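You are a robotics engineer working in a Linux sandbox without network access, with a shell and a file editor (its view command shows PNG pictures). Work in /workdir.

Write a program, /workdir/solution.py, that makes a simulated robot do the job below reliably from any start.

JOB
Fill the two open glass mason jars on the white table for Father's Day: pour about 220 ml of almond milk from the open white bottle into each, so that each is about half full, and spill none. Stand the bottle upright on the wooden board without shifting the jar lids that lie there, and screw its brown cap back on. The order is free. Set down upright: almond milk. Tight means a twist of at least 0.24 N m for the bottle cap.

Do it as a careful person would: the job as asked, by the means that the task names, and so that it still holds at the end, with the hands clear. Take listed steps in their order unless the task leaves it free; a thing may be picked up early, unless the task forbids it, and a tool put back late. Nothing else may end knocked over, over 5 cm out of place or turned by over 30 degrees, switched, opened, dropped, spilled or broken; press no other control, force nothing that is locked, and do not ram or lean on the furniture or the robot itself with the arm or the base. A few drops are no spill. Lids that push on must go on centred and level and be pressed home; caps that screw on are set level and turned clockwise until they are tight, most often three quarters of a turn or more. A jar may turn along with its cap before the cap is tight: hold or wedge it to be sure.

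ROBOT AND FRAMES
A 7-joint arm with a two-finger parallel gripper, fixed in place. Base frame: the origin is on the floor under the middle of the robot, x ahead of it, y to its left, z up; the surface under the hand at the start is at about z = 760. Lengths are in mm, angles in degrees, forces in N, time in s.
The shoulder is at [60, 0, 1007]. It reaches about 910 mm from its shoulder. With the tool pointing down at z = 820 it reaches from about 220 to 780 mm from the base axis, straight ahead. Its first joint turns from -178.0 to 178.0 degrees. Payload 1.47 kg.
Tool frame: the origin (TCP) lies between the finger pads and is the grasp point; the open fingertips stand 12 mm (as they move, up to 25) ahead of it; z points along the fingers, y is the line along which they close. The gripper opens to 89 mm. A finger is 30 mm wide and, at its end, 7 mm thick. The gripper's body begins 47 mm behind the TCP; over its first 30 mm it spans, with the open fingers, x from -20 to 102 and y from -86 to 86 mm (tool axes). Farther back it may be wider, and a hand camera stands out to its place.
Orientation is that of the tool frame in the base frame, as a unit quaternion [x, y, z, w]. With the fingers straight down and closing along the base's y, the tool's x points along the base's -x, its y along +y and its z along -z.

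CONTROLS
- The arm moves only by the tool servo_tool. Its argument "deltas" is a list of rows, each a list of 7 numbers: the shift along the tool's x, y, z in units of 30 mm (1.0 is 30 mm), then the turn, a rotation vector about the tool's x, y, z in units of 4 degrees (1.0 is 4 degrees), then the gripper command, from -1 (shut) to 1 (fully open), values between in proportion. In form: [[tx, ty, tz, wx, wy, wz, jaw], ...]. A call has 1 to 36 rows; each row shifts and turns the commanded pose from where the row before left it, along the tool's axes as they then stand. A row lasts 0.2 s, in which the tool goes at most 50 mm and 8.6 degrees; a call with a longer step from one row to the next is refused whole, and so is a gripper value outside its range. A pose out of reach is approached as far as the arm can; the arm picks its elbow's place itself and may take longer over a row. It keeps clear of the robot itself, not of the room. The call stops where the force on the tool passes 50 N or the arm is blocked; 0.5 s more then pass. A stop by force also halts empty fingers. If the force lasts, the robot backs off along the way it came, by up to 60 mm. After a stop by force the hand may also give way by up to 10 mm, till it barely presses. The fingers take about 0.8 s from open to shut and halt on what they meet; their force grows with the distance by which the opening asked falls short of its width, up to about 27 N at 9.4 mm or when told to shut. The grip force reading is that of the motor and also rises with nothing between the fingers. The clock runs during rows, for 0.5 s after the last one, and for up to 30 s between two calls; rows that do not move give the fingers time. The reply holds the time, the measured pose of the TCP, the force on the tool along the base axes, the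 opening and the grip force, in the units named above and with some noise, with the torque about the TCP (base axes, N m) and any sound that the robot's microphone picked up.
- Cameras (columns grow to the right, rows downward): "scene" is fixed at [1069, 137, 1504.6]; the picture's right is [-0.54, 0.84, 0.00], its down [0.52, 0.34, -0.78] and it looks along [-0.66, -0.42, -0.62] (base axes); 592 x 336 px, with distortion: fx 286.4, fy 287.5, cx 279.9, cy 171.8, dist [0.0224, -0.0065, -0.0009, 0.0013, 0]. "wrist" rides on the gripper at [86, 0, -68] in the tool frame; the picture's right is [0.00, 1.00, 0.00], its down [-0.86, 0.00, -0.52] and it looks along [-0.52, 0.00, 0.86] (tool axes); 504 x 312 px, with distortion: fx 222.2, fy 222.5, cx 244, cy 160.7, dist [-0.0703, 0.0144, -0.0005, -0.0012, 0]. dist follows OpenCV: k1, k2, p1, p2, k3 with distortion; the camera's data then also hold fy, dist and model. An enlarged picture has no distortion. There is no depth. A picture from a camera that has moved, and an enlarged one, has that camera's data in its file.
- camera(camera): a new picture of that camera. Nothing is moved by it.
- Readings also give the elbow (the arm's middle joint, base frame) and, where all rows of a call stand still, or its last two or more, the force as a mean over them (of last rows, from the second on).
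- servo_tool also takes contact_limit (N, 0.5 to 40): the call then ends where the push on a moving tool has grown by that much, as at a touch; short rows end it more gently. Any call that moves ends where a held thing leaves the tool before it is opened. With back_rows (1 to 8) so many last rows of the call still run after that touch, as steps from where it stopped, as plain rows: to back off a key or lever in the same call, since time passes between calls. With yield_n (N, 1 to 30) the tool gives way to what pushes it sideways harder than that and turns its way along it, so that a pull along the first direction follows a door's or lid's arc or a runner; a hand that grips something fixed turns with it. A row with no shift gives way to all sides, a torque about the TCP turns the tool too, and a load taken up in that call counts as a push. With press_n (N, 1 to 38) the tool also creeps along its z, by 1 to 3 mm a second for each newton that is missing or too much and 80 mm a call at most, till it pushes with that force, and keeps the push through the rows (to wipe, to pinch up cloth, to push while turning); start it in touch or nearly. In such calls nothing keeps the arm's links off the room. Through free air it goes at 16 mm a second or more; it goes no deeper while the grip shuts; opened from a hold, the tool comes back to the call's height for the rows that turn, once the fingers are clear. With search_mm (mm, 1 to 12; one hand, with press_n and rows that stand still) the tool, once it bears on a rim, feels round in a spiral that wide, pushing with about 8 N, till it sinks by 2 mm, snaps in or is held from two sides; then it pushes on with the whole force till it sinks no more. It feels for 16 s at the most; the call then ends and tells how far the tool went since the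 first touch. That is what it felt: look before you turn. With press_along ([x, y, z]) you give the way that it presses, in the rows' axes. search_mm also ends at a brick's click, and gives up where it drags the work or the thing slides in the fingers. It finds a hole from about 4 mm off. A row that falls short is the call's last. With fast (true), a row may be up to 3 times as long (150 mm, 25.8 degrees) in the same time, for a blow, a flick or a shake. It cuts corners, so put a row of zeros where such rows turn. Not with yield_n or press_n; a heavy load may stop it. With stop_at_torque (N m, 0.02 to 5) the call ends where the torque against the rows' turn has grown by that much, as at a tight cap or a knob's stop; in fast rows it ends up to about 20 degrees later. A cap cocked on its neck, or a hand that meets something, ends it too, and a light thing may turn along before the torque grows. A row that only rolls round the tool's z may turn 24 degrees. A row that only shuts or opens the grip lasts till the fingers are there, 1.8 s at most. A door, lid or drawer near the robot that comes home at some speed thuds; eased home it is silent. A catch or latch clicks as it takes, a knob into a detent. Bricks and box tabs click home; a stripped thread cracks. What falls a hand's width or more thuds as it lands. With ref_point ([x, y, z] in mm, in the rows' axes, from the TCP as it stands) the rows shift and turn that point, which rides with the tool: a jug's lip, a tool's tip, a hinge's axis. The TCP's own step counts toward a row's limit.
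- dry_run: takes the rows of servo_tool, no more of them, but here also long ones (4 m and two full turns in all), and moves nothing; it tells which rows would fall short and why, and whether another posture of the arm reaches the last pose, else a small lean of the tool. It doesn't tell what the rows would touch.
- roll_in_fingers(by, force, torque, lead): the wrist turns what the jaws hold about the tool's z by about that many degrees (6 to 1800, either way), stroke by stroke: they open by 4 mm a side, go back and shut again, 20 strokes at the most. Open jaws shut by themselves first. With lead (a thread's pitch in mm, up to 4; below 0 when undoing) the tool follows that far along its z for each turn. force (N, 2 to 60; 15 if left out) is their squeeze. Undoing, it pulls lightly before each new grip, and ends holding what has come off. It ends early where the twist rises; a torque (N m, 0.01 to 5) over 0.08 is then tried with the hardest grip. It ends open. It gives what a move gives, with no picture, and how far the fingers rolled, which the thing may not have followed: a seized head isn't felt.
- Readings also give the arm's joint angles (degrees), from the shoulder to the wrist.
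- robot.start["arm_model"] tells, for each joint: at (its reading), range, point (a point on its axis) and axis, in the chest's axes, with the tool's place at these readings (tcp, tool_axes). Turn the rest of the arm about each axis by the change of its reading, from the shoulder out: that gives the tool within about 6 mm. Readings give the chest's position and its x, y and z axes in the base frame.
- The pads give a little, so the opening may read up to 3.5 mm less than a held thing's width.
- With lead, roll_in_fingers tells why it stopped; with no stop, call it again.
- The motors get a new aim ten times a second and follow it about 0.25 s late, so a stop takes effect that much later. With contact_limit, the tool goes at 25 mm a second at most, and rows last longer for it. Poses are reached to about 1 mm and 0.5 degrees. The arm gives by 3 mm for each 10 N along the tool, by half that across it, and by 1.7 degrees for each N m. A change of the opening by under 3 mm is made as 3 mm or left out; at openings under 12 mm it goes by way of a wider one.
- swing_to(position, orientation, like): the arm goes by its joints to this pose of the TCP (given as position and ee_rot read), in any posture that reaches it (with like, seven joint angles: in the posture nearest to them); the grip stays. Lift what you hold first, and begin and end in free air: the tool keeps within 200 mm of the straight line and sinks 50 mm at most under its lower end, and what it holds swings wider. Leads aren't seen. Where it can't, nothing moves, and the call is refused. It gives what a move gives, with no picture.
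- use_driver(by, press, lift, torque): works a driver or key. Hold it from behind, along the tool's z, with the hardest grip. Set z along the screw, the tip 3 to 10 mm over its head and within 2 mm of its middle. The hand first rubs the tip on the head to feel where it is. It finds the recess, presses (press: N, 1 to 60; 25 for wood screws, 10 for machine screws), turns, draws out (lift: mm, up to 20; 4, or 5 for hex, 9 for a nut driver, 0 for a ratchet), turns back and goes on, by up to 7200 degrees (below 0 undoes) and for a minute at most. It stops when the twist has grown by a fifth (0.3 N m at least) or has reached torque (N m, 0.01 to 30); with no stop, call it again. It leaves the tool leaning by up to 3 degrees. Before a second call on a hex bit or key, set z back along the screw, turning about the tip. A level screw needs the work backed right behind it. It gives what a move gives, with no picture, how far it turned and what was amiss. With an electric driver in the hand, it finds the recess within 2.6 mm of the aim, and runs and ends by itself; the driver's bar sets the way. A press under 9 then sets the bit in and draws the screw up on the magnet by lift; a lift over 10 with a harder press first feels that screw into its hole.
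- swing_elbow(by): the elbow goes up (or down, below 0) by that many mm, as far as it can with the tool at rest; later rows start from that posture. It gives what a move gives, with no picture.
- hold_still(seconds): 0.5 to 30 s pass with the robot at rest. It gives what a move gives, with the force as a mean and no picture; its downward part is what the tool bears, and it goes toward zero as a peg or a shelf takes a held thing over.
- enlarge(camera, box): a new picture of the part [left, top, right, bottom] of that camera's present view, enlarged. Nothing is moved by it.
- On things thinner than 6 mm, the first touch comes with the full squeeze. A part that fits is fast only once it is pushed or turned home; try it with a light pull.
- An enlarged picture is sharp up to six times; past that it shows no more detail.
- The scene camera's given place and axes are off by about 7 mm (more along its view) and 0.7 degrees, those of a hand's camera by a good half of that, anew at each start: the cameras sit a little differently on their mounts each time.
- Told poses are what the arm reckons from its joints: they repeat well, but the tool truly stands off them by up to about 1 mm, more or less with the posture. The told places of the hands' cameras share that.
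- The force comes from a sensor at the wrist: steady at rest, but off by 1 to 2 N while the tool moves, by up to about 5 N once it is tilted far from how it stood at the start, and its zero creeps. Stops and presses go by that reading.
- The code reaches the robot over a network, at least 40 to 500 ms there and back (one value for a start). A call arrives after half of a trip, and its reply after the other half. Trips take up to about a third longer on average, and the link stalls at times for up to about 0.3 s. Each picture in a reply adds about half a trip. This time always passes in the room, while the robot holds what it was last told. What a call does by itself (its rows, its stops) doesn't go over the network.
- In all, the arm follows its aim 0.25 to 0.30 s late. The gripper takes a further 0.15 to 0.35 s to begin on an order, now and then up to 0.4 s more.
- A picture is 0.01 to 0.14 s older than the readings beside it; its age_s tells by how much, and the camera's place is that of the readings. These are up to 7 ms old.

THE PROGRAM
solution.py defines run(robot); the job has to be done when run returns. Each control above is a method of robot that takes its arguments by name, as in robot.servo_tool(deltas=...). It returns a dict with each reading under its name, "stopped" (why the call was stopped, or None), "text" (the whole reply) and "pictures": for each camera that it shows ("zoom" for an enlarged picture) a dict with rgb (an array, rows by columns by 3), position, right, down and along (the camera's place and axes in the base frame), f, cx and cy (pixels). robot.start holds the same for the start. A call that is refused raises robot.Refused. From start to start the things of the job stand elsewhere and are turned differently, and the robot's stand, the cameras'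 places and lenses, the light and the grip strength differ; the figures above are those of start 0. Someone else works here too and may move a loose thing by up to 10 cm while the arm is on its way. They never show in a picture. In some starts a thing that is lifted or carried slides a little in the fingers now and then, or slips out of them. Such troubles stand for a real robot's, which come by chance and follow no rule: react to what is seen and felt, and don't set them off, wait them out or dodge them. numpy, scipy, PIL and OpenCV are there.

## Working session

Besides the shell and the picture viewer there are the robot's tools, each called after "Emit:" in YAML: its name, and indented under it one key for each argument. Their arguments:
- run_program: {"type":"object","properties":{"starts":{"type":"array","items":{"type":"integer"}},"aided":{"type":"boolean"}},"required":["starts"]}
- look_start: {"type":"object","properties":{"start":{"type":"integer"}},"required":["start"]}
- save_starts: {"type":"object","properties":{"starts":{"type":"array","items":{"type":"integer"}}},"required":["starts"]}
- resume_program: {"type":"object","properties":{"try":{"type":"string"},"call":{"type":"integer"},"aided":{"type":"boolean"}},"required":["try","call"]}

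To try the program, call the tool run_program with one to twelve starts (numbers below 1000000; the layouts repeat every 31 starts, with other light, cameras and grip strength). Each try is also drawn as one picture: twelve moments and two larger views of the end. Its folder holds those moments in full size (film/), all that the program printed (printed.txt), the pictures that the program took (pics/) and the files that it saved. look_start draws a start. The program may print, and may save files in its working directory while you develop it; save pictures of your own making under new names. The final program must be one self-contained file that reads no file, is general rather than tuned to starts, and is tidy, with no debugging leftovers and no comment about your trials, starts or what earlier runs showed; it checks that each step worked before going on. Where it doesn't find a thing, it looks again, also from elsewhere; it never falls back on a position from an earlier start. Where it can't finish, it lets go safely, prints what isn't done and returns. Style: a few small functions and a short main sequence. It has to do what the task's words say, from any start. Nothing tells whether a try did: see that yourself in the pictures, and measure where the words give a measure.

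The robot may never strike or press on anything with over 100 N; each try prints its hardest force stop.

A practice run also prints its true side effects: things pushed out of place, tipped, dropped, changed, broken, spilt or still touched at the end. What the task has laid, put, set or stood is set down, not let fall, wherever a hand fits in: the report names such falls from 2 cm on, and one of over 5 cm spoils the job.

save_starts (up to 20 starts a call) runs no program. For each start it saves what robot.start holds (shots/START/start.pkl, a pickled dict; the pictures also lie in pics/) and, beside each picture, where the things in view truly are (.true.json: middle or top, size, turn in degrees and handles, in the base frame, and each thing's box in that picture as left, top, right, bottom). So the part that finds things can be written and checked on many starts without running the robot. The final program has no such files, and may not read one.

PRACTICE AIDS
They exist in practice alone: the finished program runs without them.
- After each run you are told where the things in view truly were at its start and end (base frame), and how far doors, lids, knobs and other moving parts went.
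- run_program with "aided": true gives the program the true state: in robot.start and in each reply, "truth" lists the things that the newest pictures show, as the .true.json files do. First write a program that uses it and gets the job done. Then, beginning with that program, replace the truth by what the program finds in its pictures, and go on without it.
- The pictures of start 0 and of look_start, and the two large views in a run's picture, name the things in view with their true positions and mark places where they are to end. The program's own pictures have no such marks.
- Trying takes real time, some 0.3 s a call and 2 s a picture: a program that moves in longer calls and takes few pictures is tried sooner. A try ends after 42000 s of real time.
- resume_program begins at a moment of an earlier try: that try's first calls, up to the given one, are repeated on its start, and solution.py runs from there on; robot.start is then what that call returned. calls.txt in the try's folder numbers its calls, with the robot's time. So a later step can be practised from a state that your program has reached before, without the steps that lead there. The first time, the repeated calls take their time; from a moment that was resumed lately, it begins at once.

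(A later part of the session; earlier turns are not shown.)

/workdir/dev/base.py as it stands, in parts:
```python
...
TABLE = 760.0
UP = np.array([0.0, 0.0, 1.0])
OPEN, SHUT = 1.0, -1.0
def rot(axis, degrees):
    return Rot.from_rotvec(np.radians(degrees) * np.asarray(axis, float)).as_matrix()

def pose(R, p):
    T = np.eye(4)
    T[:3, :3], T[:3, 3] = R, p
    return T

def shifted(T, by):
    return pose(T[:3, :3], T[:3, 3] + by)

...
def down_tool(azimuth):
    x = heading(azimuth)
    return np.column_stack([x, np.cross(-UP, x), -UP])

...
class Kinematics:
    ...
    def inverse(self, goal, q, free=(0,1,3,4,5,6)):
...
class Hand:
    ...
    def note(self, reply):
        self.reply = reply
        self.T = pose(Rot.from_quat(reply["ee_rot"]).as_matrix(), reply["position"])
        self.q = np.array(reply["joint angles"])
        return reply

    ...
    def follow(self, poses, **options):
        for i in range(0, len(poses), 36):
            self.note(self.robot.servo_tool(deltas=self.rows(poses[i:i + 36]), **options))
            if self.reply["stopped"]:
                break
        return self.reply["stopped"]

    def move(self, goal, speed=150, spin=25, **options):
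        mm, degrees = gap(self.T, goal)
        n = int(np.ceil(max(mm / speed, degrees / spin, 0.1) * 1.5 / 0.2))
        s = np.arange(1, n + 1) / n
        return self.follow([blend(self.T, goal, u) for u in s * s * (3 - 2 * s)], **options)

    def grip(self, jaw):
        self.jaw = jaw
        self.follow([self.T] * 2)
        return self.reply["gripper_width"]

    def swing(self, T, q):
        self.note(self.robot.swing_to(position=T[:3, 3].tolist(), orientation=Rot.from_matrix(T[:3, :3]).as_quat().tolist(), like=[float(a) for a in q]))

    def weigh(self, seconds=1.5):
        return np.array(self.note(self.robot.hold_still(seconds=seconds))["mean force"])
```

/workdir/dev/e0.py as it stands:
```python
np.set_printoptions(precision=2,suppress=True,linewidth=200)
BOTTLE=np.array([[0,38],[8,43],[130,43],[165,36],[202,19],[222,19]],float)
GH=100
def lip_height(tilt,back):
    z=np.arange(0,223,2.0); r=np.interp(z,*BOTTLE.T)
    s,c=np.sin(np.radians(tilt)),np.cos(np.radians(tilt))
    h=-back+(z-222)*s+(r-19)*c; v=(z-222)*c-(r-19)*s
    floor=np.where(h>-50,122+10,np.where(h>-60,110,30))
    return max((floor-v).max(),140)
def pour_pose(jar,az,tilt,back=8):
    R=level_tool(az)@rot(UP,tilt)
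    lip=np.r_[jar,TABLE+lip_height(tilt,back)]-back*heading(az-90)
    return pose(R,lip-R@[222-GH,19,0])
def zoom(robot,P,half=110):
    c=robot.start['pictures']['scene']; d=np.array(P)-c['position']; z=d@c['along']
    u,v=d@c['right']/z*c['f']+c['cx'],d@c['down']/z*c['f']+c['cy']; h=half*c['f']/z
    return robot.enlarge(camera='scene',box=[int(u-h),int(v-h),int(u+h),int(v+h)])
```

Emit:
run_program:
  starts: [1,4]
  aided: true

```text
start 1: the program ran to its end; ended at 30 s after 12 calls; force stops 0; side effects: milk/cap is still touched; picture: runs/013_start1/film.png
truly, at the start (base frame, mm): original almond milk bottle middle [448.0, -292.0, 871.0], turned -50.0 degrees; mason jar middle [448.0, -158.0, 821.0], turned -100.0 degrees; mason jar middle [454.0, 8.0, 821.0], turned 7.0 degrees; backing board top [590.0, 390.0, 793.0], turned -90.0 degrees
truly, at the end (base frame, mm): original almond milk bottle middle [448.0, -292.0, 871.0], turned -50.0 degrees; mason jar middle [448.0, -158.0, 821.0], turned -100.0 degrees; mason jar middle [454.0, 8.0, 821.0], turned 7.0 degrees; bottle cap middle [448.0, -293.0, 991.0], turned -83.0 degrees; centre punch middle [666.0, -248.0, 765.0], turned -15.0 degrees; clippers handle middle [663.0, -100.0, 765.0], turned to 20.0 degrees (shut 0.0, open 20.0); wire clippers middle [699.0, -112.0, 765.0], turned 70.0 degrees; kitchen scale middle [750.0, -415.0, 769.0], turned -90.0 degrees
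truly, parts that move: clippers handle turns from 0 (shut) to 20 (open) degrees: 20 at the start, 20 to 20 on the way, 20 at the end
cap 15.7 [ 320.1 -249.   785. ] F [-0.25, 0.26, 0.14] M [-0.05, -0.03, 0.0] w 44.4 q7 -165.3  []
over 24.6 [ 447.4 -291.9 1013. ] F [0.08, 0.13, 0.15] M [-0.01, 0.0, 0.0] w 44.4 q7 -164.9  []
[([448.0, -292.0, 871.0], -50.0, 0), ([448.0, -293.0, 996.0], -83.0, 0)]
touch 28.2 [ 447.4 -292.1 1006.6] F [0.2, 0.3, -0.2] M [-0.03, 0.0, 0.01] w 44.4 q7 -164.9 stopped in row 15: the force on the tool changed by as much  []
rest 30.2 [ 447.4 -292.2 1007.1] F [0.15, 0.25, -0.09] M [-0.01, 0.02, 0.01] w 44.4 q7 -164.9  []

start 4: the program ran to its end; ended at 179 s after 109 calls; force stops 0; side effects: none; picture: runs/013_start4/film.png
truly, at the start (base frame, mm): original almond milk bottle middle [493.0, -108.0, 871.0], turned 8.0 degrees; mason jar middle [589.0, 24.0, 821.0], turned 124.0 degrees; mason jar middle [448.0, 41.0, 821.0], turned 91.0 degrees; backing board top [590.0, 440.0, 793.0], turned -90.0 degrees
truly, at the end (base frame, mm): original almond milk bottle middle [499.0, -113.0, 871.0], turned 64.0 degrees; mason jar middle [589.0, 24.0, 821.0], turned 124.0 degrees; mason jar middle [448.0, 41.0, 821.0], turned 91.0 degrees; backing board top [590.0, 440.0, 793.0], turned -90.0 degrees; bottle cap middle [499.0, -113.0, 977.0], turned 100.0 degrees; clippers handle middle [663.0, -50.0, 765.0], turned to 20.0 degrees (shut 0.0, open 20.0); centre punch middle [666.0, -198.0, 765.0], turned -15.0 degrees; wire clippers middle [699.0, -62.0, 765.0], turned 70.0 degrees; paper straw middle [852.0, -76.0, 858.0], turned -156.0 degrees; paper straw middle [853.0, -44.0, 859.0], turned 110.0 degrees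; paper straw middle [887.0, -77.0, 859.0], turned -70.0 degrees; paper straw middle [888.0, -44.0, 858.0], turned 24.0 degrees; kitchen scale tare button middle [664.0, -420.0, 779.0], slid to -0.0 (shut 0.0, open 2.0); straw glass middle [870.0, -60.0, 813.0], turned -90.0 degrees
truly, parts that move: clippers handle turns from 0 (shut) to 20 (open) degrees: 20 at the start, 20 to 20 on the way, 20 at the end; kitchen scale tare button slides from 0 (shut) to 2 (open) mm: -0 at the start, -0 to -0 on the way, -0 at the end
4] F [0.21, 0.26, 1.03] M [0.01, 0.03, -0.01] w 44.9 q7 -144.0  []
turn 141.9 [ 496.8 -112.9  991.1] F [0.25, -1.99, 11.21] M [-0.19, 0.46, 0.11] w 44.9 q7 -124.2  []
[([498.0, -114.0, 871.0], -16.0, 0), ([498.0, -114.0, 977.0], 21.0, 0)]
turn 144.2 [ 496.5 -112.9  990.9] F [-2.69, -1.99, 13.04] M [-0.16, 0.44, 0.12] w 45.2 q7 -104.6  []
[([498.0, -114.0, 871.0], -36.0, 0), ([497.0, -114.0, 977.0], 1.0, 0)]
turn 146.4 [ 496.9 -112.7  990.8] F [0.5, -1.56, 11.24] M [-0.08, 0.34, 0.1] w 45.2 q7 -84.5  []
turn 148.5 [ 497.5 -111.9  990.8] F [-0.78, -1.36, 12.61] M [0.12, 0.27, 0.17] w 45.2 q7 -64.6  []
[([498.0, -113.0, 871.0], -76.0, 0), ([498.0, -113.0, 977.0], -40.0, 0)]
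turn 150.8 [ 497.  -112.5  990.7] F [-0.85, -1.5, 12.46] M [0.07, 0.04, 0.11] w 45.2 q7 -44.8  []
[([497.0, -113.0, 871.0], -97.0, 0), ([497.0, -113.0, 977.0], -60.0, 0)]
turn 153.1 [ 497.8 -111.7  990.7] F [0.57, -0.44, 11.56] M [-0.13, 0.02, 0.17] w 45.2 q7 -24.7  []
[([498.0, -113.0, 871.0], -116.0, 0), ([498.0, -113.0, 977.0], -80.0, 0)]
turn 155.3 [ 497.8 -111.9  990.4] F [-0.66, -0.63, 12.1] M [-0.21, 0.06, 0.08] w 45.2 q7 -4.4  []
turn 157.5 [ 497.7 -112.8  990. ] F [-0.24, -1.53, 11.6] M [-0.33, 0.27, 0.16] w 44.9 q7 15.6  []
[([498.0, -113.0, 871.0], -156.0, 0), ([498.0, -113.0, 977.0], -119.0, 0)]
turn 159.8 [ 497.8 -112.7  989.7] F [1.21, -1.7, 12.35] M [-0.48, 0.22, 0.12] w 44.9 q7 35.3  []
[([498.0, -113.0, 871.0], -176.0, 0), ([498.0, -113.0, 977.0], -139.0, 0)]
turn 162.0 [ 497.5 -113.3  989.1] F [0.58, -2.27, 12.22] M [-0.42, 0.51, 0.13] w 44.9 q7 55.5  []
[([498.0, -113.0, 871.0], 164.0, 0), ([498.0, -113.0, 977.0], -159.0, 0)]
turn 164.3 [ 497.  -112.9  989.1] F [-2.19, -1.22, 12.58] M [-0.14, 0.23, 0.12] w 45.2 q7 75.3  []
[([498.0, -113.0, 871.0], 144.0, 0), ([498.0, -113.0, 977.0], -179.0, 0)]
turn 166.6 [ 497.5 -111.9  988.7] F [-0.46, -0.94, 11.13] M [-0.09, 0.18, 0.16] w 45.2 q7 94.9  []
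[([498.0, -112.0, 871.0], 124.0, 0), ([498.0, -112.0, 977.0], 161.0, 0)]
turn 168.8 [ 497.7 -112.6  988.7] F [0.04, -1.34, 12.46] M [-0.05, 0.27, 0.16] w 45.2 q7 114.6  []
[([499.0, -113.0, 871.0], 104.0, 0), ([499.0, -113.0, 977.0], 141.0, 0)]
turn 171.1 [ 498.  -112.2  988.7] F [-0.05, -0.83, 11.08] M [-0.09, 0.12, 0.11] w 45.2 q7 134.9  []
[([499.0, -112.0, 871.0], 84.0, 0), ([499.0, -112.0, 977.0], 120.0, 0)]
turn 173.4 [ 497.9 -112.6  988.5] F [0.23, -0.65, 11.77] M [-0.19, -0.02, 0.19] w 45.2 q7 154.7  []
[([499.0, -113.0, 871.0], 65.0, 0), ([499.0, -113.0, 977.0], 101.0, 0)]
```

```bash
cd /workdir && head -75 runs/013_start4/printed.txt | cut -c1-150
```

```text
cap 15.8 [ 319.7 -199.3  784.7] F [-0.13, -0.38, -0.05] M [0.07, -0.03, 0.0] w 44.9 q7 -164.9  []
over 25.5 [ 492.6 -108.1 1012.5] F [-0.11, 0.23, -0.06] M [-0.01, 0.01, 0.0] w 44.1 q7 -165.4  []
[([493.0, -108.0, 871.0], 8.0, 0), ([493.0, -108.0, 997.0], -56.0, 1)]
touch 31.1 [ 492.3 -107.7  995.1] F [0.7, 0.4, 0.3] M [-0.01, 0.09, -0.01] w 44.1 q7 -165.9 stopped in row 24: the force on the tool changed by as muc
rest 33.2 [ 492.4 -108.5  995.3] F [0.12, 1.18, 0.56] M [0.01, 0.07, 0.0] w 44.1 q7 -166.0  []
turn 36.5 [ 494.3 -108.   994.7] F [-1.99, 1.78, 11.45] M [-0.04, 0.03, 0.02] w 44.1 q7 -146.0  []
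turn 38.6 [ 495.2 -108.5  994.5] F [0.77, 1.66, 12.07] M [-0.11, 0.25, 0.02] w 44.1 q7 -126.1  []
[([496.0, -109.0, 871.0], 3.0, 0), ([496.0, -109.0, 979.0], -95.0, 0)]
turn 40.9 [ 495.3 -108.5  994.2] F [0.47, 1.23, 12.24] M [-0.02, 0.13, 0.04] w 44.1 q7 -105.9  []
turn 43.0 [ 495.  -108.8  994. ] F [0.92, 0.05, 11.6] M [0.04, 0.25, 0.04] w 44.1 q7 -86.0  []
[([496.0, -109.0, 871.0], 3.0, 0), ([495.0, -109.0, 979.0], -136.0, 0)]
turn 45.2 [ 495.3 -108.6  993.8] F [0.49, -0.05, 11.71] M [0.15, 0.34, 0.02] w 44.1 q7 -65.9  []
turn 47.3 [ 494.9 -109.3  993.5] F [1.31, 0.18, 11.69] M [0.13, 0.37, 0.01] w 44.1 q7 -46.2  []
[([496.0, -110.0, 871.0], 1.0, 0), ([495.0, -110.0, 978.0], -176.0, 0)]
turn 49.6 [ 495.2 -109.3  993.2] F [1.55, -0.76, 12.16] M [0.26, 0.11, 0.04] w 44.1 q7 -26.3  []
turn 51.6 [ 495.6 -110.5  992.7] F [0.89, -1.91, 11.84] M [0.24, 0.16, 0.0] w 44.1 q7 -6.4  []
[([495.0, -111.0, 871.0], 0.0, 0), ([495.0, -110.0, 978.0], 145.0, 0)]
turn 53.9 [ 495.6 -110.9  992.5] F [1.29, -1.7, 11.6] M [0.04, 0.05, 0.04] w 44.1 q7 13.2  []
turn 56.0 [ 495.5 -110.9  992.2] F [0.67, -1.67, 12.53] M [-0.1, 0.08, 0.04] w 44.1 q7 33.7  []
[([495.0, -111.0, 871.0], 0.0, 0), ([495.0, -111.0, 977.0], 104.0, 0)]
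turn 58.2 [ 495.2 -110.8  992.1] F [0.59, -2.81, 12.07] M [-0.04, 0.16, 0.02] w 44.1 q7 53.9  []
turn 60.3 [ 494.7 -110.7  991.9] F [0.97, -2.56, 11.9] M [-0.23, 0.32, 0.04] w 44.1 q7 74.0  []
[([495.0, -111.0, 871.0], 0.0, 0), ([495.0, -111.0, 977.0], 64.0, 0)]
turn 62.5 [ 493.8 -111.2  991.4] F [-1.74, -2.33, 12.01] M [-0.09, 0.29, 0.11] w 44.1 q7 93.7  []
[([494.0, -111.0, 871.0], -4.0, 0), ([494.0, -111.0, 977.0], 44.0, 0)]
turn 64.8 [ 494.2 -110.5  991.4] F [0.33, -1.26, 11.32] M [-0.03, 0.31, 0.11] w 44.1 q7 113.2  []
[([495.0, -111.0, 871.0], -16.0, 0), ([495.0, -111.0, 977.0], 25.0, 0)]
turn 67.1 [ 493.9 -110.   991.2] F [-2.6, -1.08, 13.11] M [0.21, 0.12, 0.1] w 44.1 q7 133.2  []
turn 69.2 [ 494.6 -109.7  991.1] F [0.14, 0.02, 12.85] M [0.01, 0.11, 0.18] w 44.1 q7 153.2  []
[([495.0, -110.0, 871.0], -54.0, 0), ([495.0, -110.0, 977.0], -16.0, 0)]
up 72.8 [ 494.1 -109.4  991.2] F [1.87, -1.06, 6.51] M [0.11, -0.03, 0.0] w 44.1 q7 153.3  []
shut 85.8 [ 493.7 -109.1  991.1] F [0.01, -0.74, -0.29] M [0.08, 0.01, 0.0] w 44.9 q7 -145.2  []
turn 89.8 [ 495.8 -110.2  991.2] F [-0.51, -1.01, 11.94] M [-0.11, 0.4, 0.11] w 44.9 q7 -125.1  []
[([497.0, -112.0, 871.0], -74.0, 0), ([497.0, -112.0, 977.0], -35.0, 0)]
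turn 92.1 [ 495.8 -110.7  991.1] F [-0.39, -2.08, 12.01] M [-0.13, 0.45, 0.17] w 44.9 q7 -105.1  []
[([496.0, -112.0, 871.0], -94.0, 0), ([496.0, -112.0, 977.0], -55.0, 0)]
turn 94.4 [ 494.9 -111.1  991. ] F [-1.51, -1.89, 11.94] M [-0.06, 0.43, 0.18] w 44.9 q7 -85.6  []
[([495.0, -112.0, 871.0], -114.0, 0), ([495.0, -112.0, 977.0], -75.0, 0)]
turn 96.7 [ 495.9 -110.4  991. ] F [-0.89, -1.46, 12.0] M [0.23, 0.4, 0.17] w 44.9 q7 -65.7  []
[([496.0, -111.0, 871.0], -134.0, 0), ([496.0, -111.0, 977.0], -96.0, 0)]
turn 99.0 [ 495.4 -110.4  991.1] F [-1.76, -1.43, 11.92] M [0.19, 0.32, 0.16] w 44.9 q7 -45.7  []
[([495.0, -111.0, 871.0], -155.0, 0), ([495.0, -111.0, 977.0], -117.0, 0)]
turn 101.2 [ 495.5 -109.2  991.2] F [-2.88, 0.08, 11.47] M [0.19, 0.08, 0.09] w 44.9 q7 -26.1  []
[([495.0, -110.0, 871.0], -174.0, 0), ([495.0, -110.0, 977.0], -137.0, 0)]
turn 103.5 [ 496.8 -110.2  991.1] F [0.25, 0.08, 12.53] M [-0.05, 0.12, 0.16] w 44.9 q7 -6.1  []
[([497.0, -110.0, 871.0], 166.0, 0), ([497.0, -110.0, 977.0], -156.0, 0)]
turn 105.8 [ 496.4 -110.3  991.1] F [-0.88, -0.46, 12.66] M [-0.34, 0.36, 0.14] w 44.9 q7 14.8  []
[([496.0, -110.0, 871.0], 146.0, 0), ([496.0, -110.0, 977.0], -177.0, 0)]
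turn 108.1 [ 496.  -111.5  990.5] F [0.41, -1.9, 11.86] M [-0.35, 0.36, 0.19] w 44.9 q7 34.2  []
[([496.0, -111.0, 871.0], 126.0, 0), ([496.0, -111.0, 977.0], 163.0, 0)]
turn 110.3 [ 496.1 -111.4  990.3] F [-0.08, -2.05, 12.25] M [-0.27, 0.28, 0.2] w 44.9 q7 54.0  []
[([496.0, -111.0, 871.0], 106.0, 0), ([496.0, -111.0, 977.0], 143.0, 0)]
turn 112.6 [ 496.3 -110.   990.6] F [0.4, -0.83, 11.55] M [-0.15, 0.39, 0.13] w 44.9 q7 74.3  []
[([497.0, -110.0, 871.0], 86.0, 0), ([497.0, -110.0, 977.0], 123.0, 0)]
turn 114.9 [ 496.2 -110.9  990.6] F [0.89, -1.71, 11.74] M [-0.07, 0.35, 0.11] w 44.9 q7 94.1  []
[([497.0, -110.0, 871.0], 65.0, 0), ([497.0, -110.0, 977.0], 102.0, 0)]
turn 117.2 [ 495.2 -110.4  990.5] F [-1.9, -1.32, 11.84] M [0.1, 0.32, 0.16] w 44.9 q7 113.9  []
[([496.0, -110.0, 871.0], 45.0, 0), ([496.0, -110.0, 977.0], 82.0, 0)]
turn 119.4 [ 496.5 -109.6  990.4] F [-0.01, -0.41, 11.35] M [-0.19, 0.0, 0.16] w 44.9 q7 134.1  []
[([498.0, -109.0, 871.0], 25.0, 0), ([498.0, -110.0, 977.0], 61.0, 0)]
turn 121.7 [ 496.3 -110.9  990.5] F [1.89, -1.63, 11.06] M [-0.24, 0.01, 0.1] w 44.9 q7 154.1  []
up 125.1 [ 495.8 -110.9  990.7] F [1.97, -2.1, 6.48] M [-0.31, -0.06, 0.06] w 44.9 q7 154.4  []
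shut 138.2 [ 496.6 -110.4  991.4] F [0.21, 0.26, 1.03] M [0.01, 0.03, -0.01] w 44.9 q7 -144.0  []
turn 141.9 [ 496.8 -112.9  991.1] F [0.25, -1.99, 11.21] M [-0.19, 0.46, 0.11] w 44.9 q7 -124.2  []
[([498.0, -114.0, 871.0], -16.0, 0), ([498.0, -114.0, 977.0], 21.0, 0)]
turn 144.2 [ 496.5 -112.9  990.9] F [-2.69, -1.99, 13.04] M [-0.16, 0.44, 0.12] w 45.2 q7 -104.6  []
[([498.0, -114.0, 871.0], -36.0, 0), ([497.0, -114.0, 977.0], 1.0, 0)]
turn 146.4 [ 496.9 -112.7  990.8] F [0.5, -1.56, 11.24] M [-0.08, 0.34, 0.1] w 45.2 q7 -84.5  []
turn 148.5 [ 497.5 -111.9  990.8] F [-0.78, -1.36, 12.61] M [0.12, 0.27, 0.17] w 45.2 q7 -64.6  []
[([498.0, -113.0, 871.0], -76.0, 0), ([498.0, -113.0, 977.0], -40.0, 0)]
turn 150.8 [ 497.  -112.5  990.7] F [-0.85, -1.5, 12.46] M [0.07, 0.04, 0.11] w 45.2 q7 -44.8  []
[([497.0, -113.0, 871.0], -97.0, 0), ([497.0, -113.0, 977.0], -60.0, 0)]
turn 153.1 [ 497.8 -111.7  990.7] F [0.57, -0.44, 11.56] M [-0.13, 0.02, 0.17] w 45.2 q7 -24.7  []
[([498.0, -113.0, 871.0], -116.0, 0), ([498.0, -113.0, 977.0], -80.0, 0)]
turn 155.3 [ 497.8 -111.9  990.4] F [-0.66, -0.63, 12.1] M [-0.21, 0.06, 0.08] w 45.2 q7 -4.4  []
```

```bash
cd /workdir && cat > dev/e7.py <<'E'
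import sys
LOG=open('log.txt','w')
def log(*a): print(*a,file=LOG,flush=True)
def say(H,tag):
    r=H.reply; log(tag,r['time_s'],H.T[:3,3],'F',r.get('mean force',r['force']),'M',r['moment'],'w',r['gripper_width'],'q7',H.q[6],'tilt',np.degrees(H.T[:2,2]),(r['stopped'] or '')[:60],[l for l in r['text'].split('\n') if l.startswith('heard')])
def tr(robot):
    t=robot.camera(camera='scene')['truth']; return [(o['centre'],o['yaw'],o['tilt']) for o in t if 'milk' in o['name'] or o['name']=='bottle cap']
def run(robot):
    H=Hand(robot); rad=lambda p: np.degrees(np.arctan2(p[1],p[0]-60))
    t=robot.start['truth']; b=np.array([o['centre'][:2] for o in t if 'milk' in o['name']][0]); bo=[o for o in t if 'board' in o['name']][0]
    cap=bo['top'][:2]+rot(UP,bo['yaw']+90)[:2,:2]@[-270,-640]
    C=pose(down_tool(rad(cap)+75),np.r_[cap,TABLE+25]); P=shifted(C,300*UP)
    H.swing(P,H.kin.inverse(P,[rad(cap),0,0,90,0,90,-75]))
    H.move(shifted(C,60*UP)); H.grip(2*56/89-1); H.move(C,speed=60); H.grip(SHUT); say(H,'cap'); H.grip(2*56/89-1)
    C=pose(down_tool(rad(cap)+165),np.r_[cap,TABLE+25]); H.move(C); H.move(C); H.grip(SHUT); say(H,'cap')
    H.move(shifted(C,280*UP))
    N=pose(down_tool(rad(b)+165),np.r_[b,TABLE+222+25])
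    H.move(shifted(N,50*UP)); H.move(shifted(N,4*UP)); H.weigh(); say(H,'over'); log(tr(robot))
    best=None
    for d in [(3,0),(-3,0),(0,3),(0,-3),(2,0),(-2,0),(0,2),(0,-2),(1.3,0),(-1.3,0),(0,1.3),(0,-1.3),(.7,0),(-.7,0),(0,.7),(0,-.7),(0,0)]:
        A=shifted(N,np.r_[d,4]); H.move(A); H.move(A); H.weigh(.5); m0=np.array(H.reply['moment']); p0=H.T[:3,3].copy()
        H.move(shifted(A,-22*UP),speed=8,contact_limit=4); z=H.T[2,3]; s=H.reply['stopped']
        if z>1001: H.move(shifted(H.T,-2*UP),speed=4)
        f=H.weigh(.5); log(d,p0-N[:3,3],'z',z,'F',f,'M',np.array(H.reply['moment'])-m0,H.T[:3,3]-N[:3,3],bool(s))
        if z<1001: best=d
        H.move(shifted(H.T,(1011-H.T[2,3])*UP),speed=15)
    log(tr(robot))
    if best is None: return
    A=shifted(N,np.r_[best,4]); H.move(A); H.move(A); H.move(shifted(A,-22*UP),speed=8,contact_limit=4); say(H,'in')
    if H.T[2,3]>1001: return
    for press,turn in [(8,30)]*8+[(20,12),(20,12),(30,6),(30,6),(30,6)]+[(38,5)]*8:
        rows=[[0,0,0,0,0,0,-1]]*4+[[0,0,0,0,0,turn/20,-1]]*5
        H.note(robot.servo_tool(deltas=rows,press_n=press,stop_at_torque=0.45)); say(H,'turn %d'%press); 
        if press>8: log(tr(robot))
        if H.reply['stopped'] or H.T[2,3]<980 or H.q[6]>168: break
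    H.move(shifted(H.T,UP*11),speed=10); say(H,'up'); H.grip(OPEN); H.move(shifted(H.T,UP*60)); log(tr(robot))
E
cat dev/base.py dev/e0.py dev/e7.py > solution.py
```

```text
(no output)
```

Emit:
run_program:
  starts: [1,4]
  aided: true

```text
start 1: the program ran to its end; ended at 190 s after 136 calls; force stops 0; side effects: milk/cap is still touched; picture: runs/014_start1/film.png
truly, at the start (base frame, mm): original almond milk bottle middle [448.0, -292.0, 871.0], turned -50.0 degrees; mason jar middle [448.0, -158.0, 821.0], turned -100.0 degrees; mason jar middle [454.0, 8.0, 821.0], turned 7.0 degrees; backing board top [590.0, 390.0, 793.0], turned -90.0 degrees
truly, at the end (base frame, mm): original almond milk bottle middle [447.0, -291.0, 871.0], turned -50.0 degrees; mason jar middle [448.0, -158.0, 821.0], turned -100.0 degrees; mason jar middle [454.0, 8.0, 821.0], turned 7.0 degrees; bottle cap middle [447.0, -291.0, 991.0], turned -83.0 degrees; centre punch middle [666.0, -248.0, 765.0], turned -15.0 degrees; clippers handle middle [663.0, -100.0, 765.0], turned to 20.0 degrees (shut 0.0, open 20.0); wire clippers middle [699.0, -112.0, 765.0], turned 70.0 degrees; kitchen scale middle [750.0, -415.0, 769.0], turned -90.0 degrees
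truly, parts that move: clippers handle turns from 0 (shut) to 20 (open) degrees: 20 at the start, 20 to 20 on the way, 20 at the end

start 4: the program ran to its end; ended at 200 s after 136 calls; force stops 0; side effects: milk/cap is still touched; picture: runs/014_start4/film.png
truly, at the start (base frame, mm): original almond milk bottle middle [493.0, -108.0, 871.0], turned 8.0 degrees; mason jar middle [589.0, 24.0, 821.0], turned 124.0 degrees; mason jar middle [448.0, 41.0, 821.0], turned 91.0 degrees; backing board top [590.0, 440.0, 793.0], turned -90.0 degrees
truly, at the end (base frame, mm): original almond milk bottle middle [491.0, -107.0, 871.0], turned 8.0 degrees; mason jar middle [589.0, 24.0, 821.0], turned 124.0 degrees; mason jar middle [448.0, 41.0, 821.0], turned 91.0 degrees; backing board top [590.0, 440.0, 793.0], turned -90.0 degrees; bottle cap middle [494.0, -109.0, 990.0], turned -54.0 degrees; clippers handle middle [663.0, -50.0, 765.0], turned to 20.0 degrees (shut 0.0, open 20.0); centre punch middle [666.0, -198.0, 765.0], turned -15.0 degrees; wire clippers middle [699.0, -62.0, 765.0], turned 70.0 degrees; paper straw middle [852.0, -76.0, 858.0], turned -156.0 degrees; paper straw middle [853.0, -44.0, 859.0], turned 110.0 degrees; paper straw middle [887.0, -77.0, 859.0], turned -70.0 degrees; kitchen scale tare button middle [664.0, -420.0, 779.0], slid to -0.0 (shut 0.0, open 2.0); paper straw middle [888.0, -44.0, 858.0], turned 24.0 degrees; screw band middle [653.0, 233.0, 801.0], turned -15.0 degrees; straw glass middle [870.0, -60.0, 813.0], turned -90.0 degrees; kitchen scale middle [750.0, -365.0, 769.0], turned -90.0 degrees
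truly, parts that move: clippers handle turns from 0 (shut) to 20 (open) degrees: 20 at the start, 20 to 20 on the way, 20 at the end; kitchen scale tare button slides from 0 (shut) to 2 (open) mm: -0 at the start, -0 to -0 on the way, -0 at the end
```

```bash
cd /workdir && cat runs/014_start1/log.txt runs/014_start4/log.txt | cut -c1-170
```

```text
cap 13.5 [ 319.7 -250.9  784.3] F [0.14, 0.27, -0.11] M [-0.04, 0.0, 0.0] w 44.8 q7 -75.2 tilt [ 0.14 -0.08]  []
cap 24.1 [ 320.2 -250.2  784.9] F [-0.11, 0.14, -0.29] M [-0.01, -0.02, 0.0] w 44.4 q7 -165.5 tilt [-0.14  0.21]  []
over 33.0 [ 448.  -291.7 1011.4] F [-0.15, 0.16, -0.29] M [-0.02, -0.03, 0.0] w 44.4 q7 -165.3 tilt [0.26 0.  ]  []
[([448.0, -292.0, 871.0], -50.0, 0), ([448.0, -292.0, 995.0], -83.0, 1)]
(3, 0) [2.9 0.6 3.8] z 1006.7 F [-0.49  0.71  3.53] M [0.   0.13 0.01] [ 3.3  0.1 -0.3] True
(-3, 0) [-2.6 -0.7  4.1] z 1006.9 F [0.18 0.26 3.2 ] M [-0.05  0.03  0.01] [-2.4 -1.  -0.3] True
(0, 3) [-0.2  3.8  4. ] z 1006.8 F [-0.34  0.98  3.46] M [-0.03  0.09  0.  ] [ 0.2  3.6 -0.2] True
(0, -3) [-0.2 -2.7  4. ] z 1006.9 F [-0.41  0.49  3.42] M [0.07 0.05 0.01] [ 0.5 -3.3 -0.1] True
(2, 0) [1.1 0.1 4.1] z 1006.9 F [-0.58  0.71  3.34] M [0.02 0.05 0.  ] [ 1.6 -0.4 -0.2] True
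(-2, 0) [-1.8 -0.5  4. ] z 1006.7 F [-0.5   0.51  3.32] M [ 0.08 -0.02  0.02] [-1.6 -0.5 -0.3] True
(0, 2) [-0.4  1.9  3.9] z 1006.8 F [-0.59  0.87  3.26] M [-0.05  0.03 -0.01] [ 0.   1.7 -0.3] True
(0, -2) [ 0.  -1.2  3.8] z 1006.7 F [0.72 0.36 3.  ] M [ 0.03  0.07 -0.01] [ 0.4 -2.  -0.2] True
(1.3, 0) [ 2.1 -0.5  4.8] z 1007.0 F [-0.69  0.99  3.51] M [0.01 0.08 0.01] [ 1.8 -0.6  0. ] True
(-1.3, 0) [-1.1  0.2  4.6] z 1006.8 F [-0.55  0.58  3.26] M [-0.02 -0.02  0.01] [-1.4 -0.6 -0.2] True
(0, 1.3) [-0.5  1.4  4. ] z 1006.5 F [-0.65  0.96  3.2 ] M [-0.04 -0.02  0.  ] [-0.1  1.1 -0.6] True
(0, -1.3) [ 0.1 -1.8  4.5] z 1006.8 F [-0.75  0.69  3.44] M [0.08 0.06 0.01] [ 0.6 -1.7 -0.2] True
(0.7, 0) [0.4 0.5 4.3] z 1006.9 F [-0.8   0.89  3.4 ] M [0.02 0.05 0.  ] [ 0.8  0.  -0.1] True
(-0.7, 0) [-0.6  0.4  3.6] z 1006.8 F [-0.13  0.27 -0.28] M [ 0.04 -0.01  0.  ] [-0.3  0.1 -2.2] True
(0, 0.7) [-0.2  0.5  4.4] z 995.7 F [-0.15 -0.51  0.05] M [-0.01  0.    0.  ] [ -0.3   0.1 -11.3] True
(0, -0.7) [ 0.7 -0.7  4.2] z 1006.8 F [-0.66  0.89  3.5 ] M [-0.02  0.09 -0.02] [ 0.8 -1.  -0.2] True
(0, 0) [0.7 0.1 3.5] z 1006.6 F [-0.59  1.04  3.52] M [-0.02  0.07 -0.01] [ 0.8  0.  -0.4] True
[([447.0, -291.0, 871.0], -50.0, 0), ([448.0, -292.0, 992.0], -83.0, 0)]
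in 189.9 [ 448.  -290.9 1006.7] F [-0.3, 0.5, 0.7] M [-0.05, -0.03, 0.01] w 44.4 q7 -164.7 tilt [-0.05  0.15] stopped in row 10: the force on the tool changed by as much 
cap 13.8 [ 320.1 -200.3  784.6] F [-0.1, 0.08, -0.02] M [0.0, -0.03, -0.01] w 44.9 q7 -74.5 tilt [-0.22 -0.07]  []
cap 24.4 [ 320.3 -200.4  784.6] F [-0.15, -0.25, -0.13] M [0.05, -0.01, -0.01] w 44.9 q7 -163.9 tilt [0. 0.]  []
over 34.1 [ 492.1 -109.  1011.6] F [-0.11, -0.07, -0.36] M [-0.01, -0.03, 0.0] w 44.9 q7 -165.7 tilt [-0.22  0.06]  []
[([493.0, -108.0, 871.0], 8.0, 0), ([492.0, -109.0, 995.0], -66.0, 0)]
(3, 0) [ 2.7 -1.   4.2] z 1006.9 F [-1.07 -0.08  3.41] M [0.05 0.01 0.02] [ 3.  -0.6 -0.2] True
(-3, 0) [-3.1 -0.2  3.6] z 1006.5 F [-0.5  -0.2   3.22] M [ 0.05 -0.08  0.  ] [-2.6 -0.7 -0.6] True
(0, 3) [0.2 3.  4.3] z 1006.5 F [ 0.81 -0.4   2.91] M [0.05 0.06 0.01] [-0.2  2.7 -0.5] True
(0, -3) [ 0.2 -2.6  3.7] z 1006.8 F [-0.62 -0.18  3.97] M [0.1  0.07 0.02] [ 0.7 -2.8 -0.2] True
(2, 0) [1.9 0.1 3.6] z 1006.1 F [-0.62 -0.03  3.32] M [-0.09  0.07  0.  ] [ 2.1 -0.4 -0.9] True
(-2, 0) [-2.4  0.   3.4] z 1005.9 F [0.66 0.06 2.92] M [ 0.01 -0.08  0.  ] [-1.7 -0.2 -1.2] True
(0, 2) [0.4 2.1 3.8] z 1006.0 F [-0.56  0.31  3.4 ] M [-0.07  0.15  0.  ] [ 1.2  1.3 -1. ] True
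(0, -2) [ 0.2 -2.4  4.4] z 1005.9 F [-0.84 -0.11  3.76] M [0.04 0.12 0.  ] [ 0.5 -2.5 -1.2] True
(1.3, 0) [ 0.7 -0.2  4.1] z 1006.0 F [-0.44 -0.09  3.26] M [0.05 0.23 0.01] [ 1.3 -0.3 -1.1] True
(-1.3, 0) [-1.8 -0.7  3.9] z 1006.0 F [0.79 0.19 0.17] M [-0.02 -0.02 -0.01] [-1.3 -0.4 -2.9] True
(0, 1.3) [0.4 0.7 4.5] z 1005.8 F [ 1.07 -0.02  3.32] M [-0.04  0.03  0.01] [ 0.1  1.1 -1.2] True
(0, -1.3) [ 0.  -1.1  4.1] z 1006.0 F [-0.91 -0.51  3.09] M [0.11 0.11 0.  ] [ 0.1 -1.2 -1. ] True
(0.7, 0) [ 0.8 -0.1  4. ] z 1005.7 F [-0.89 -0.13  3.38] M [0.06 0.05 0.  ] [ 1.  -0.4 -1.3] True
(-0.7, 0) [-1.2  0.4  3.9] z 1005.9 F [-0.94  0.27  3.5 ] M [-0.03 -0.12 -0.01] [-1.3  0.  -1.1] True
(0, 0.7) [0.2 0.9 3.9] z 1005.5 F [0.85 0.04 3.36] M [ 0.   -0.05  0.01] [ 0.2  0.4 -1.4] True
(0, -0.7) [ 0.  -0.2  4.2] z 994.9 F [-0.64  0.45  0.22] M [-0.15 -0.01 -0.01] [ -0.2   0.2 -12. ] True
(0, 0) [0.  0.  4.3] z 1005.5 F [-0.52  0.17  3.27] M [-0.03 -0.01 -0.01] [ 0.7 -0.3 -1.5] True
[([491.0, -107.0, 871.0], 8.0, 0), ([493.0, -108.0, 994.0], -54.0, 0)]
in 200.0 [ 493.5 -108.6 1005.7] F [0.1, -0.4, 0.2] M [0.09, 0.05, -0.02] w 44.5 q7 -165.5 tilt [0.06 0.22] stopped in row 10: the force on the tool changed by as much  []
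```

```bash
cd /workdir && cat > dev/e8.py <<'E'
LOG=open('log.txt','w')
def log(*a): print(*a,file=LOG,flush=True)
def say(H,tag):
    r=H.reply; log(tag,r['time_s'],H.T[:3,3],'F',r.get('mean force',r['force']),'M',r['moment'],'w',r['gripper_width'],'q7',H.q[6],'tilt',np.degrees(H.T[:2,2]),(r['stopped'] or '')[:60],[l for l in r['text'].split('\n') if l.startswith('heard')])
def tr(robot):
    t=robot.camera(camera='scene')['truth']; return [(o['centre'],o['yaw'],o['tilt']) for o in t if 'milk' in o['name'] or o['name']=='bottle cap']
def cap_pose(mouth,az,lean,ahead,depth):
    R=down_tool(az); e=R[:,0]; R=rot(np.cross(e,UP),lean)@R
    low=np.r_[mouth,982-depth]+(ahead-19.6)*e
    return pose(R,low-R@[-19.6,0,25])
def run(robot):
    H=Hand(robot); H.jaw=SHUT; H.weigh(); say(H,'start'); rad=lambda p: np.degrees(np.arctan2(p[1],p[0]-60))
    t=tr(robot); log(t); b=np.array(t[0][0][:2]); az=rad(b)+160
    H.move(cap_pose(b,az,0,0,-40)); log(tr(robot))
    for d in [(0,0),(2,0),(-2,0),(0,2),(0,-2),(3,3),(-3,-3),(-3,3),(3,-3),(0,0)]:
        b=np.array(tr(robot)[0][0][:2])+down_tool(az)[:2,:2]@d
        H.move(cap_pose(b,az,12,-5,-6),speed=40); log('--',d)
        H.move(cap_pose(b,az,12,-5,3),speed=6,contact_limit=2); say(H,'down')
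        H.move(cap_pose(b,az,12,3,4),speed=6); H.weigh(.5); say(H,'hook'); log(tr(robot))
        H.follow([cap_pose(b,az,a,3,4) for a in np.linspace(12,0,13)]); H.weigh(.5); say(H,'level'); log(tr(robot))
        H.move(cap_pose(b,az,0,0,6),speed=5); say(H,'centre')
        H.move(cap_pose(b,az,0,0,15),speed=6,contact_limit=3); H.weigh(.5); say(H,'in'); log(tr(robot)); z=H.T[2,3]
        print(d,z)
        H.move(shifted(H.T,UP*(1014-z)),speed=10); H.weigh(.5); say(H,'out')
E
cat dev/base.py dev/e0.py dev/e8.py > solution.py
```

```text
(no output)
```

Emit:
resume_program:
  try: "008_start0"
  call: 103
  aided: true

```text
start 0: the program ran to its end; ended at 432 s after 154 calls; force stops 0; side effects: milk/cap is still touched; picture: runs/015_start0/film.png
truly, at the start (base frame, mm): original almond milk bottle middle [154.0, -590.0, 871.0], turned 49.0 degrees; mason jar middle [334.0, -551.0, 821.0], turned -38.0 degrees; mason jar middle [483.0, -440.0, 821.0], turned -173.0 degrees; backing board top [728.0, -177.0, 793.0], turned -135.0 degrees; bottle cap middle [85.0, -438.0, 768.0], turned -135.0 degrees
truly, at the end (base frame, mm): original almond milk bottle middle [168.0, -551.0, 871.0], turned 49.0 degrees; mason jar middle [334.0, -551.0, 821.0], turned -38.0 degrees; mason jar middle [483.0, -440.0, 821.0], turned -173.0 degrees; backing board top [728.0, -177.0, 793.0], turned -135.0 degrees; bottle cap middle [164.0, -551.0, 999.0], turned -55.0 degrees; centre punch middle [332.0, -682.0, 765.0], turned -60.0 degrees; clippers handle middle [433.0, -575.0, 765.0], turned to 20.0 degrees (shut 0.0, open 20.0); wire clippers middle [451.0, -608.0, 765.0], turned 25.0 degrees; kitchen scale middle [272.0, -859.0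, 769.0], turned -135.0 degrees
truly, parts that move: clippers handle turns from 0 (shut) to 20 (open) degrees: 20 at the start, 20 to 20 on the way, 20 at the end; drill chuck turns from 0 (shut) to 360 (open) degrees: -0 at the start, -0 to -0 on the way, -0 at the end
(0, 0) 996.1
(2, 0) 995.9
(-2, 0) 995.8
(0, 2) 995.6
(0, -2) 995.8
(3, 3) 995.8
(-3, -3) 1006.9
(-3, 3) 1006.6
(3, -3) 995.9
(0, 0) 995.6
```

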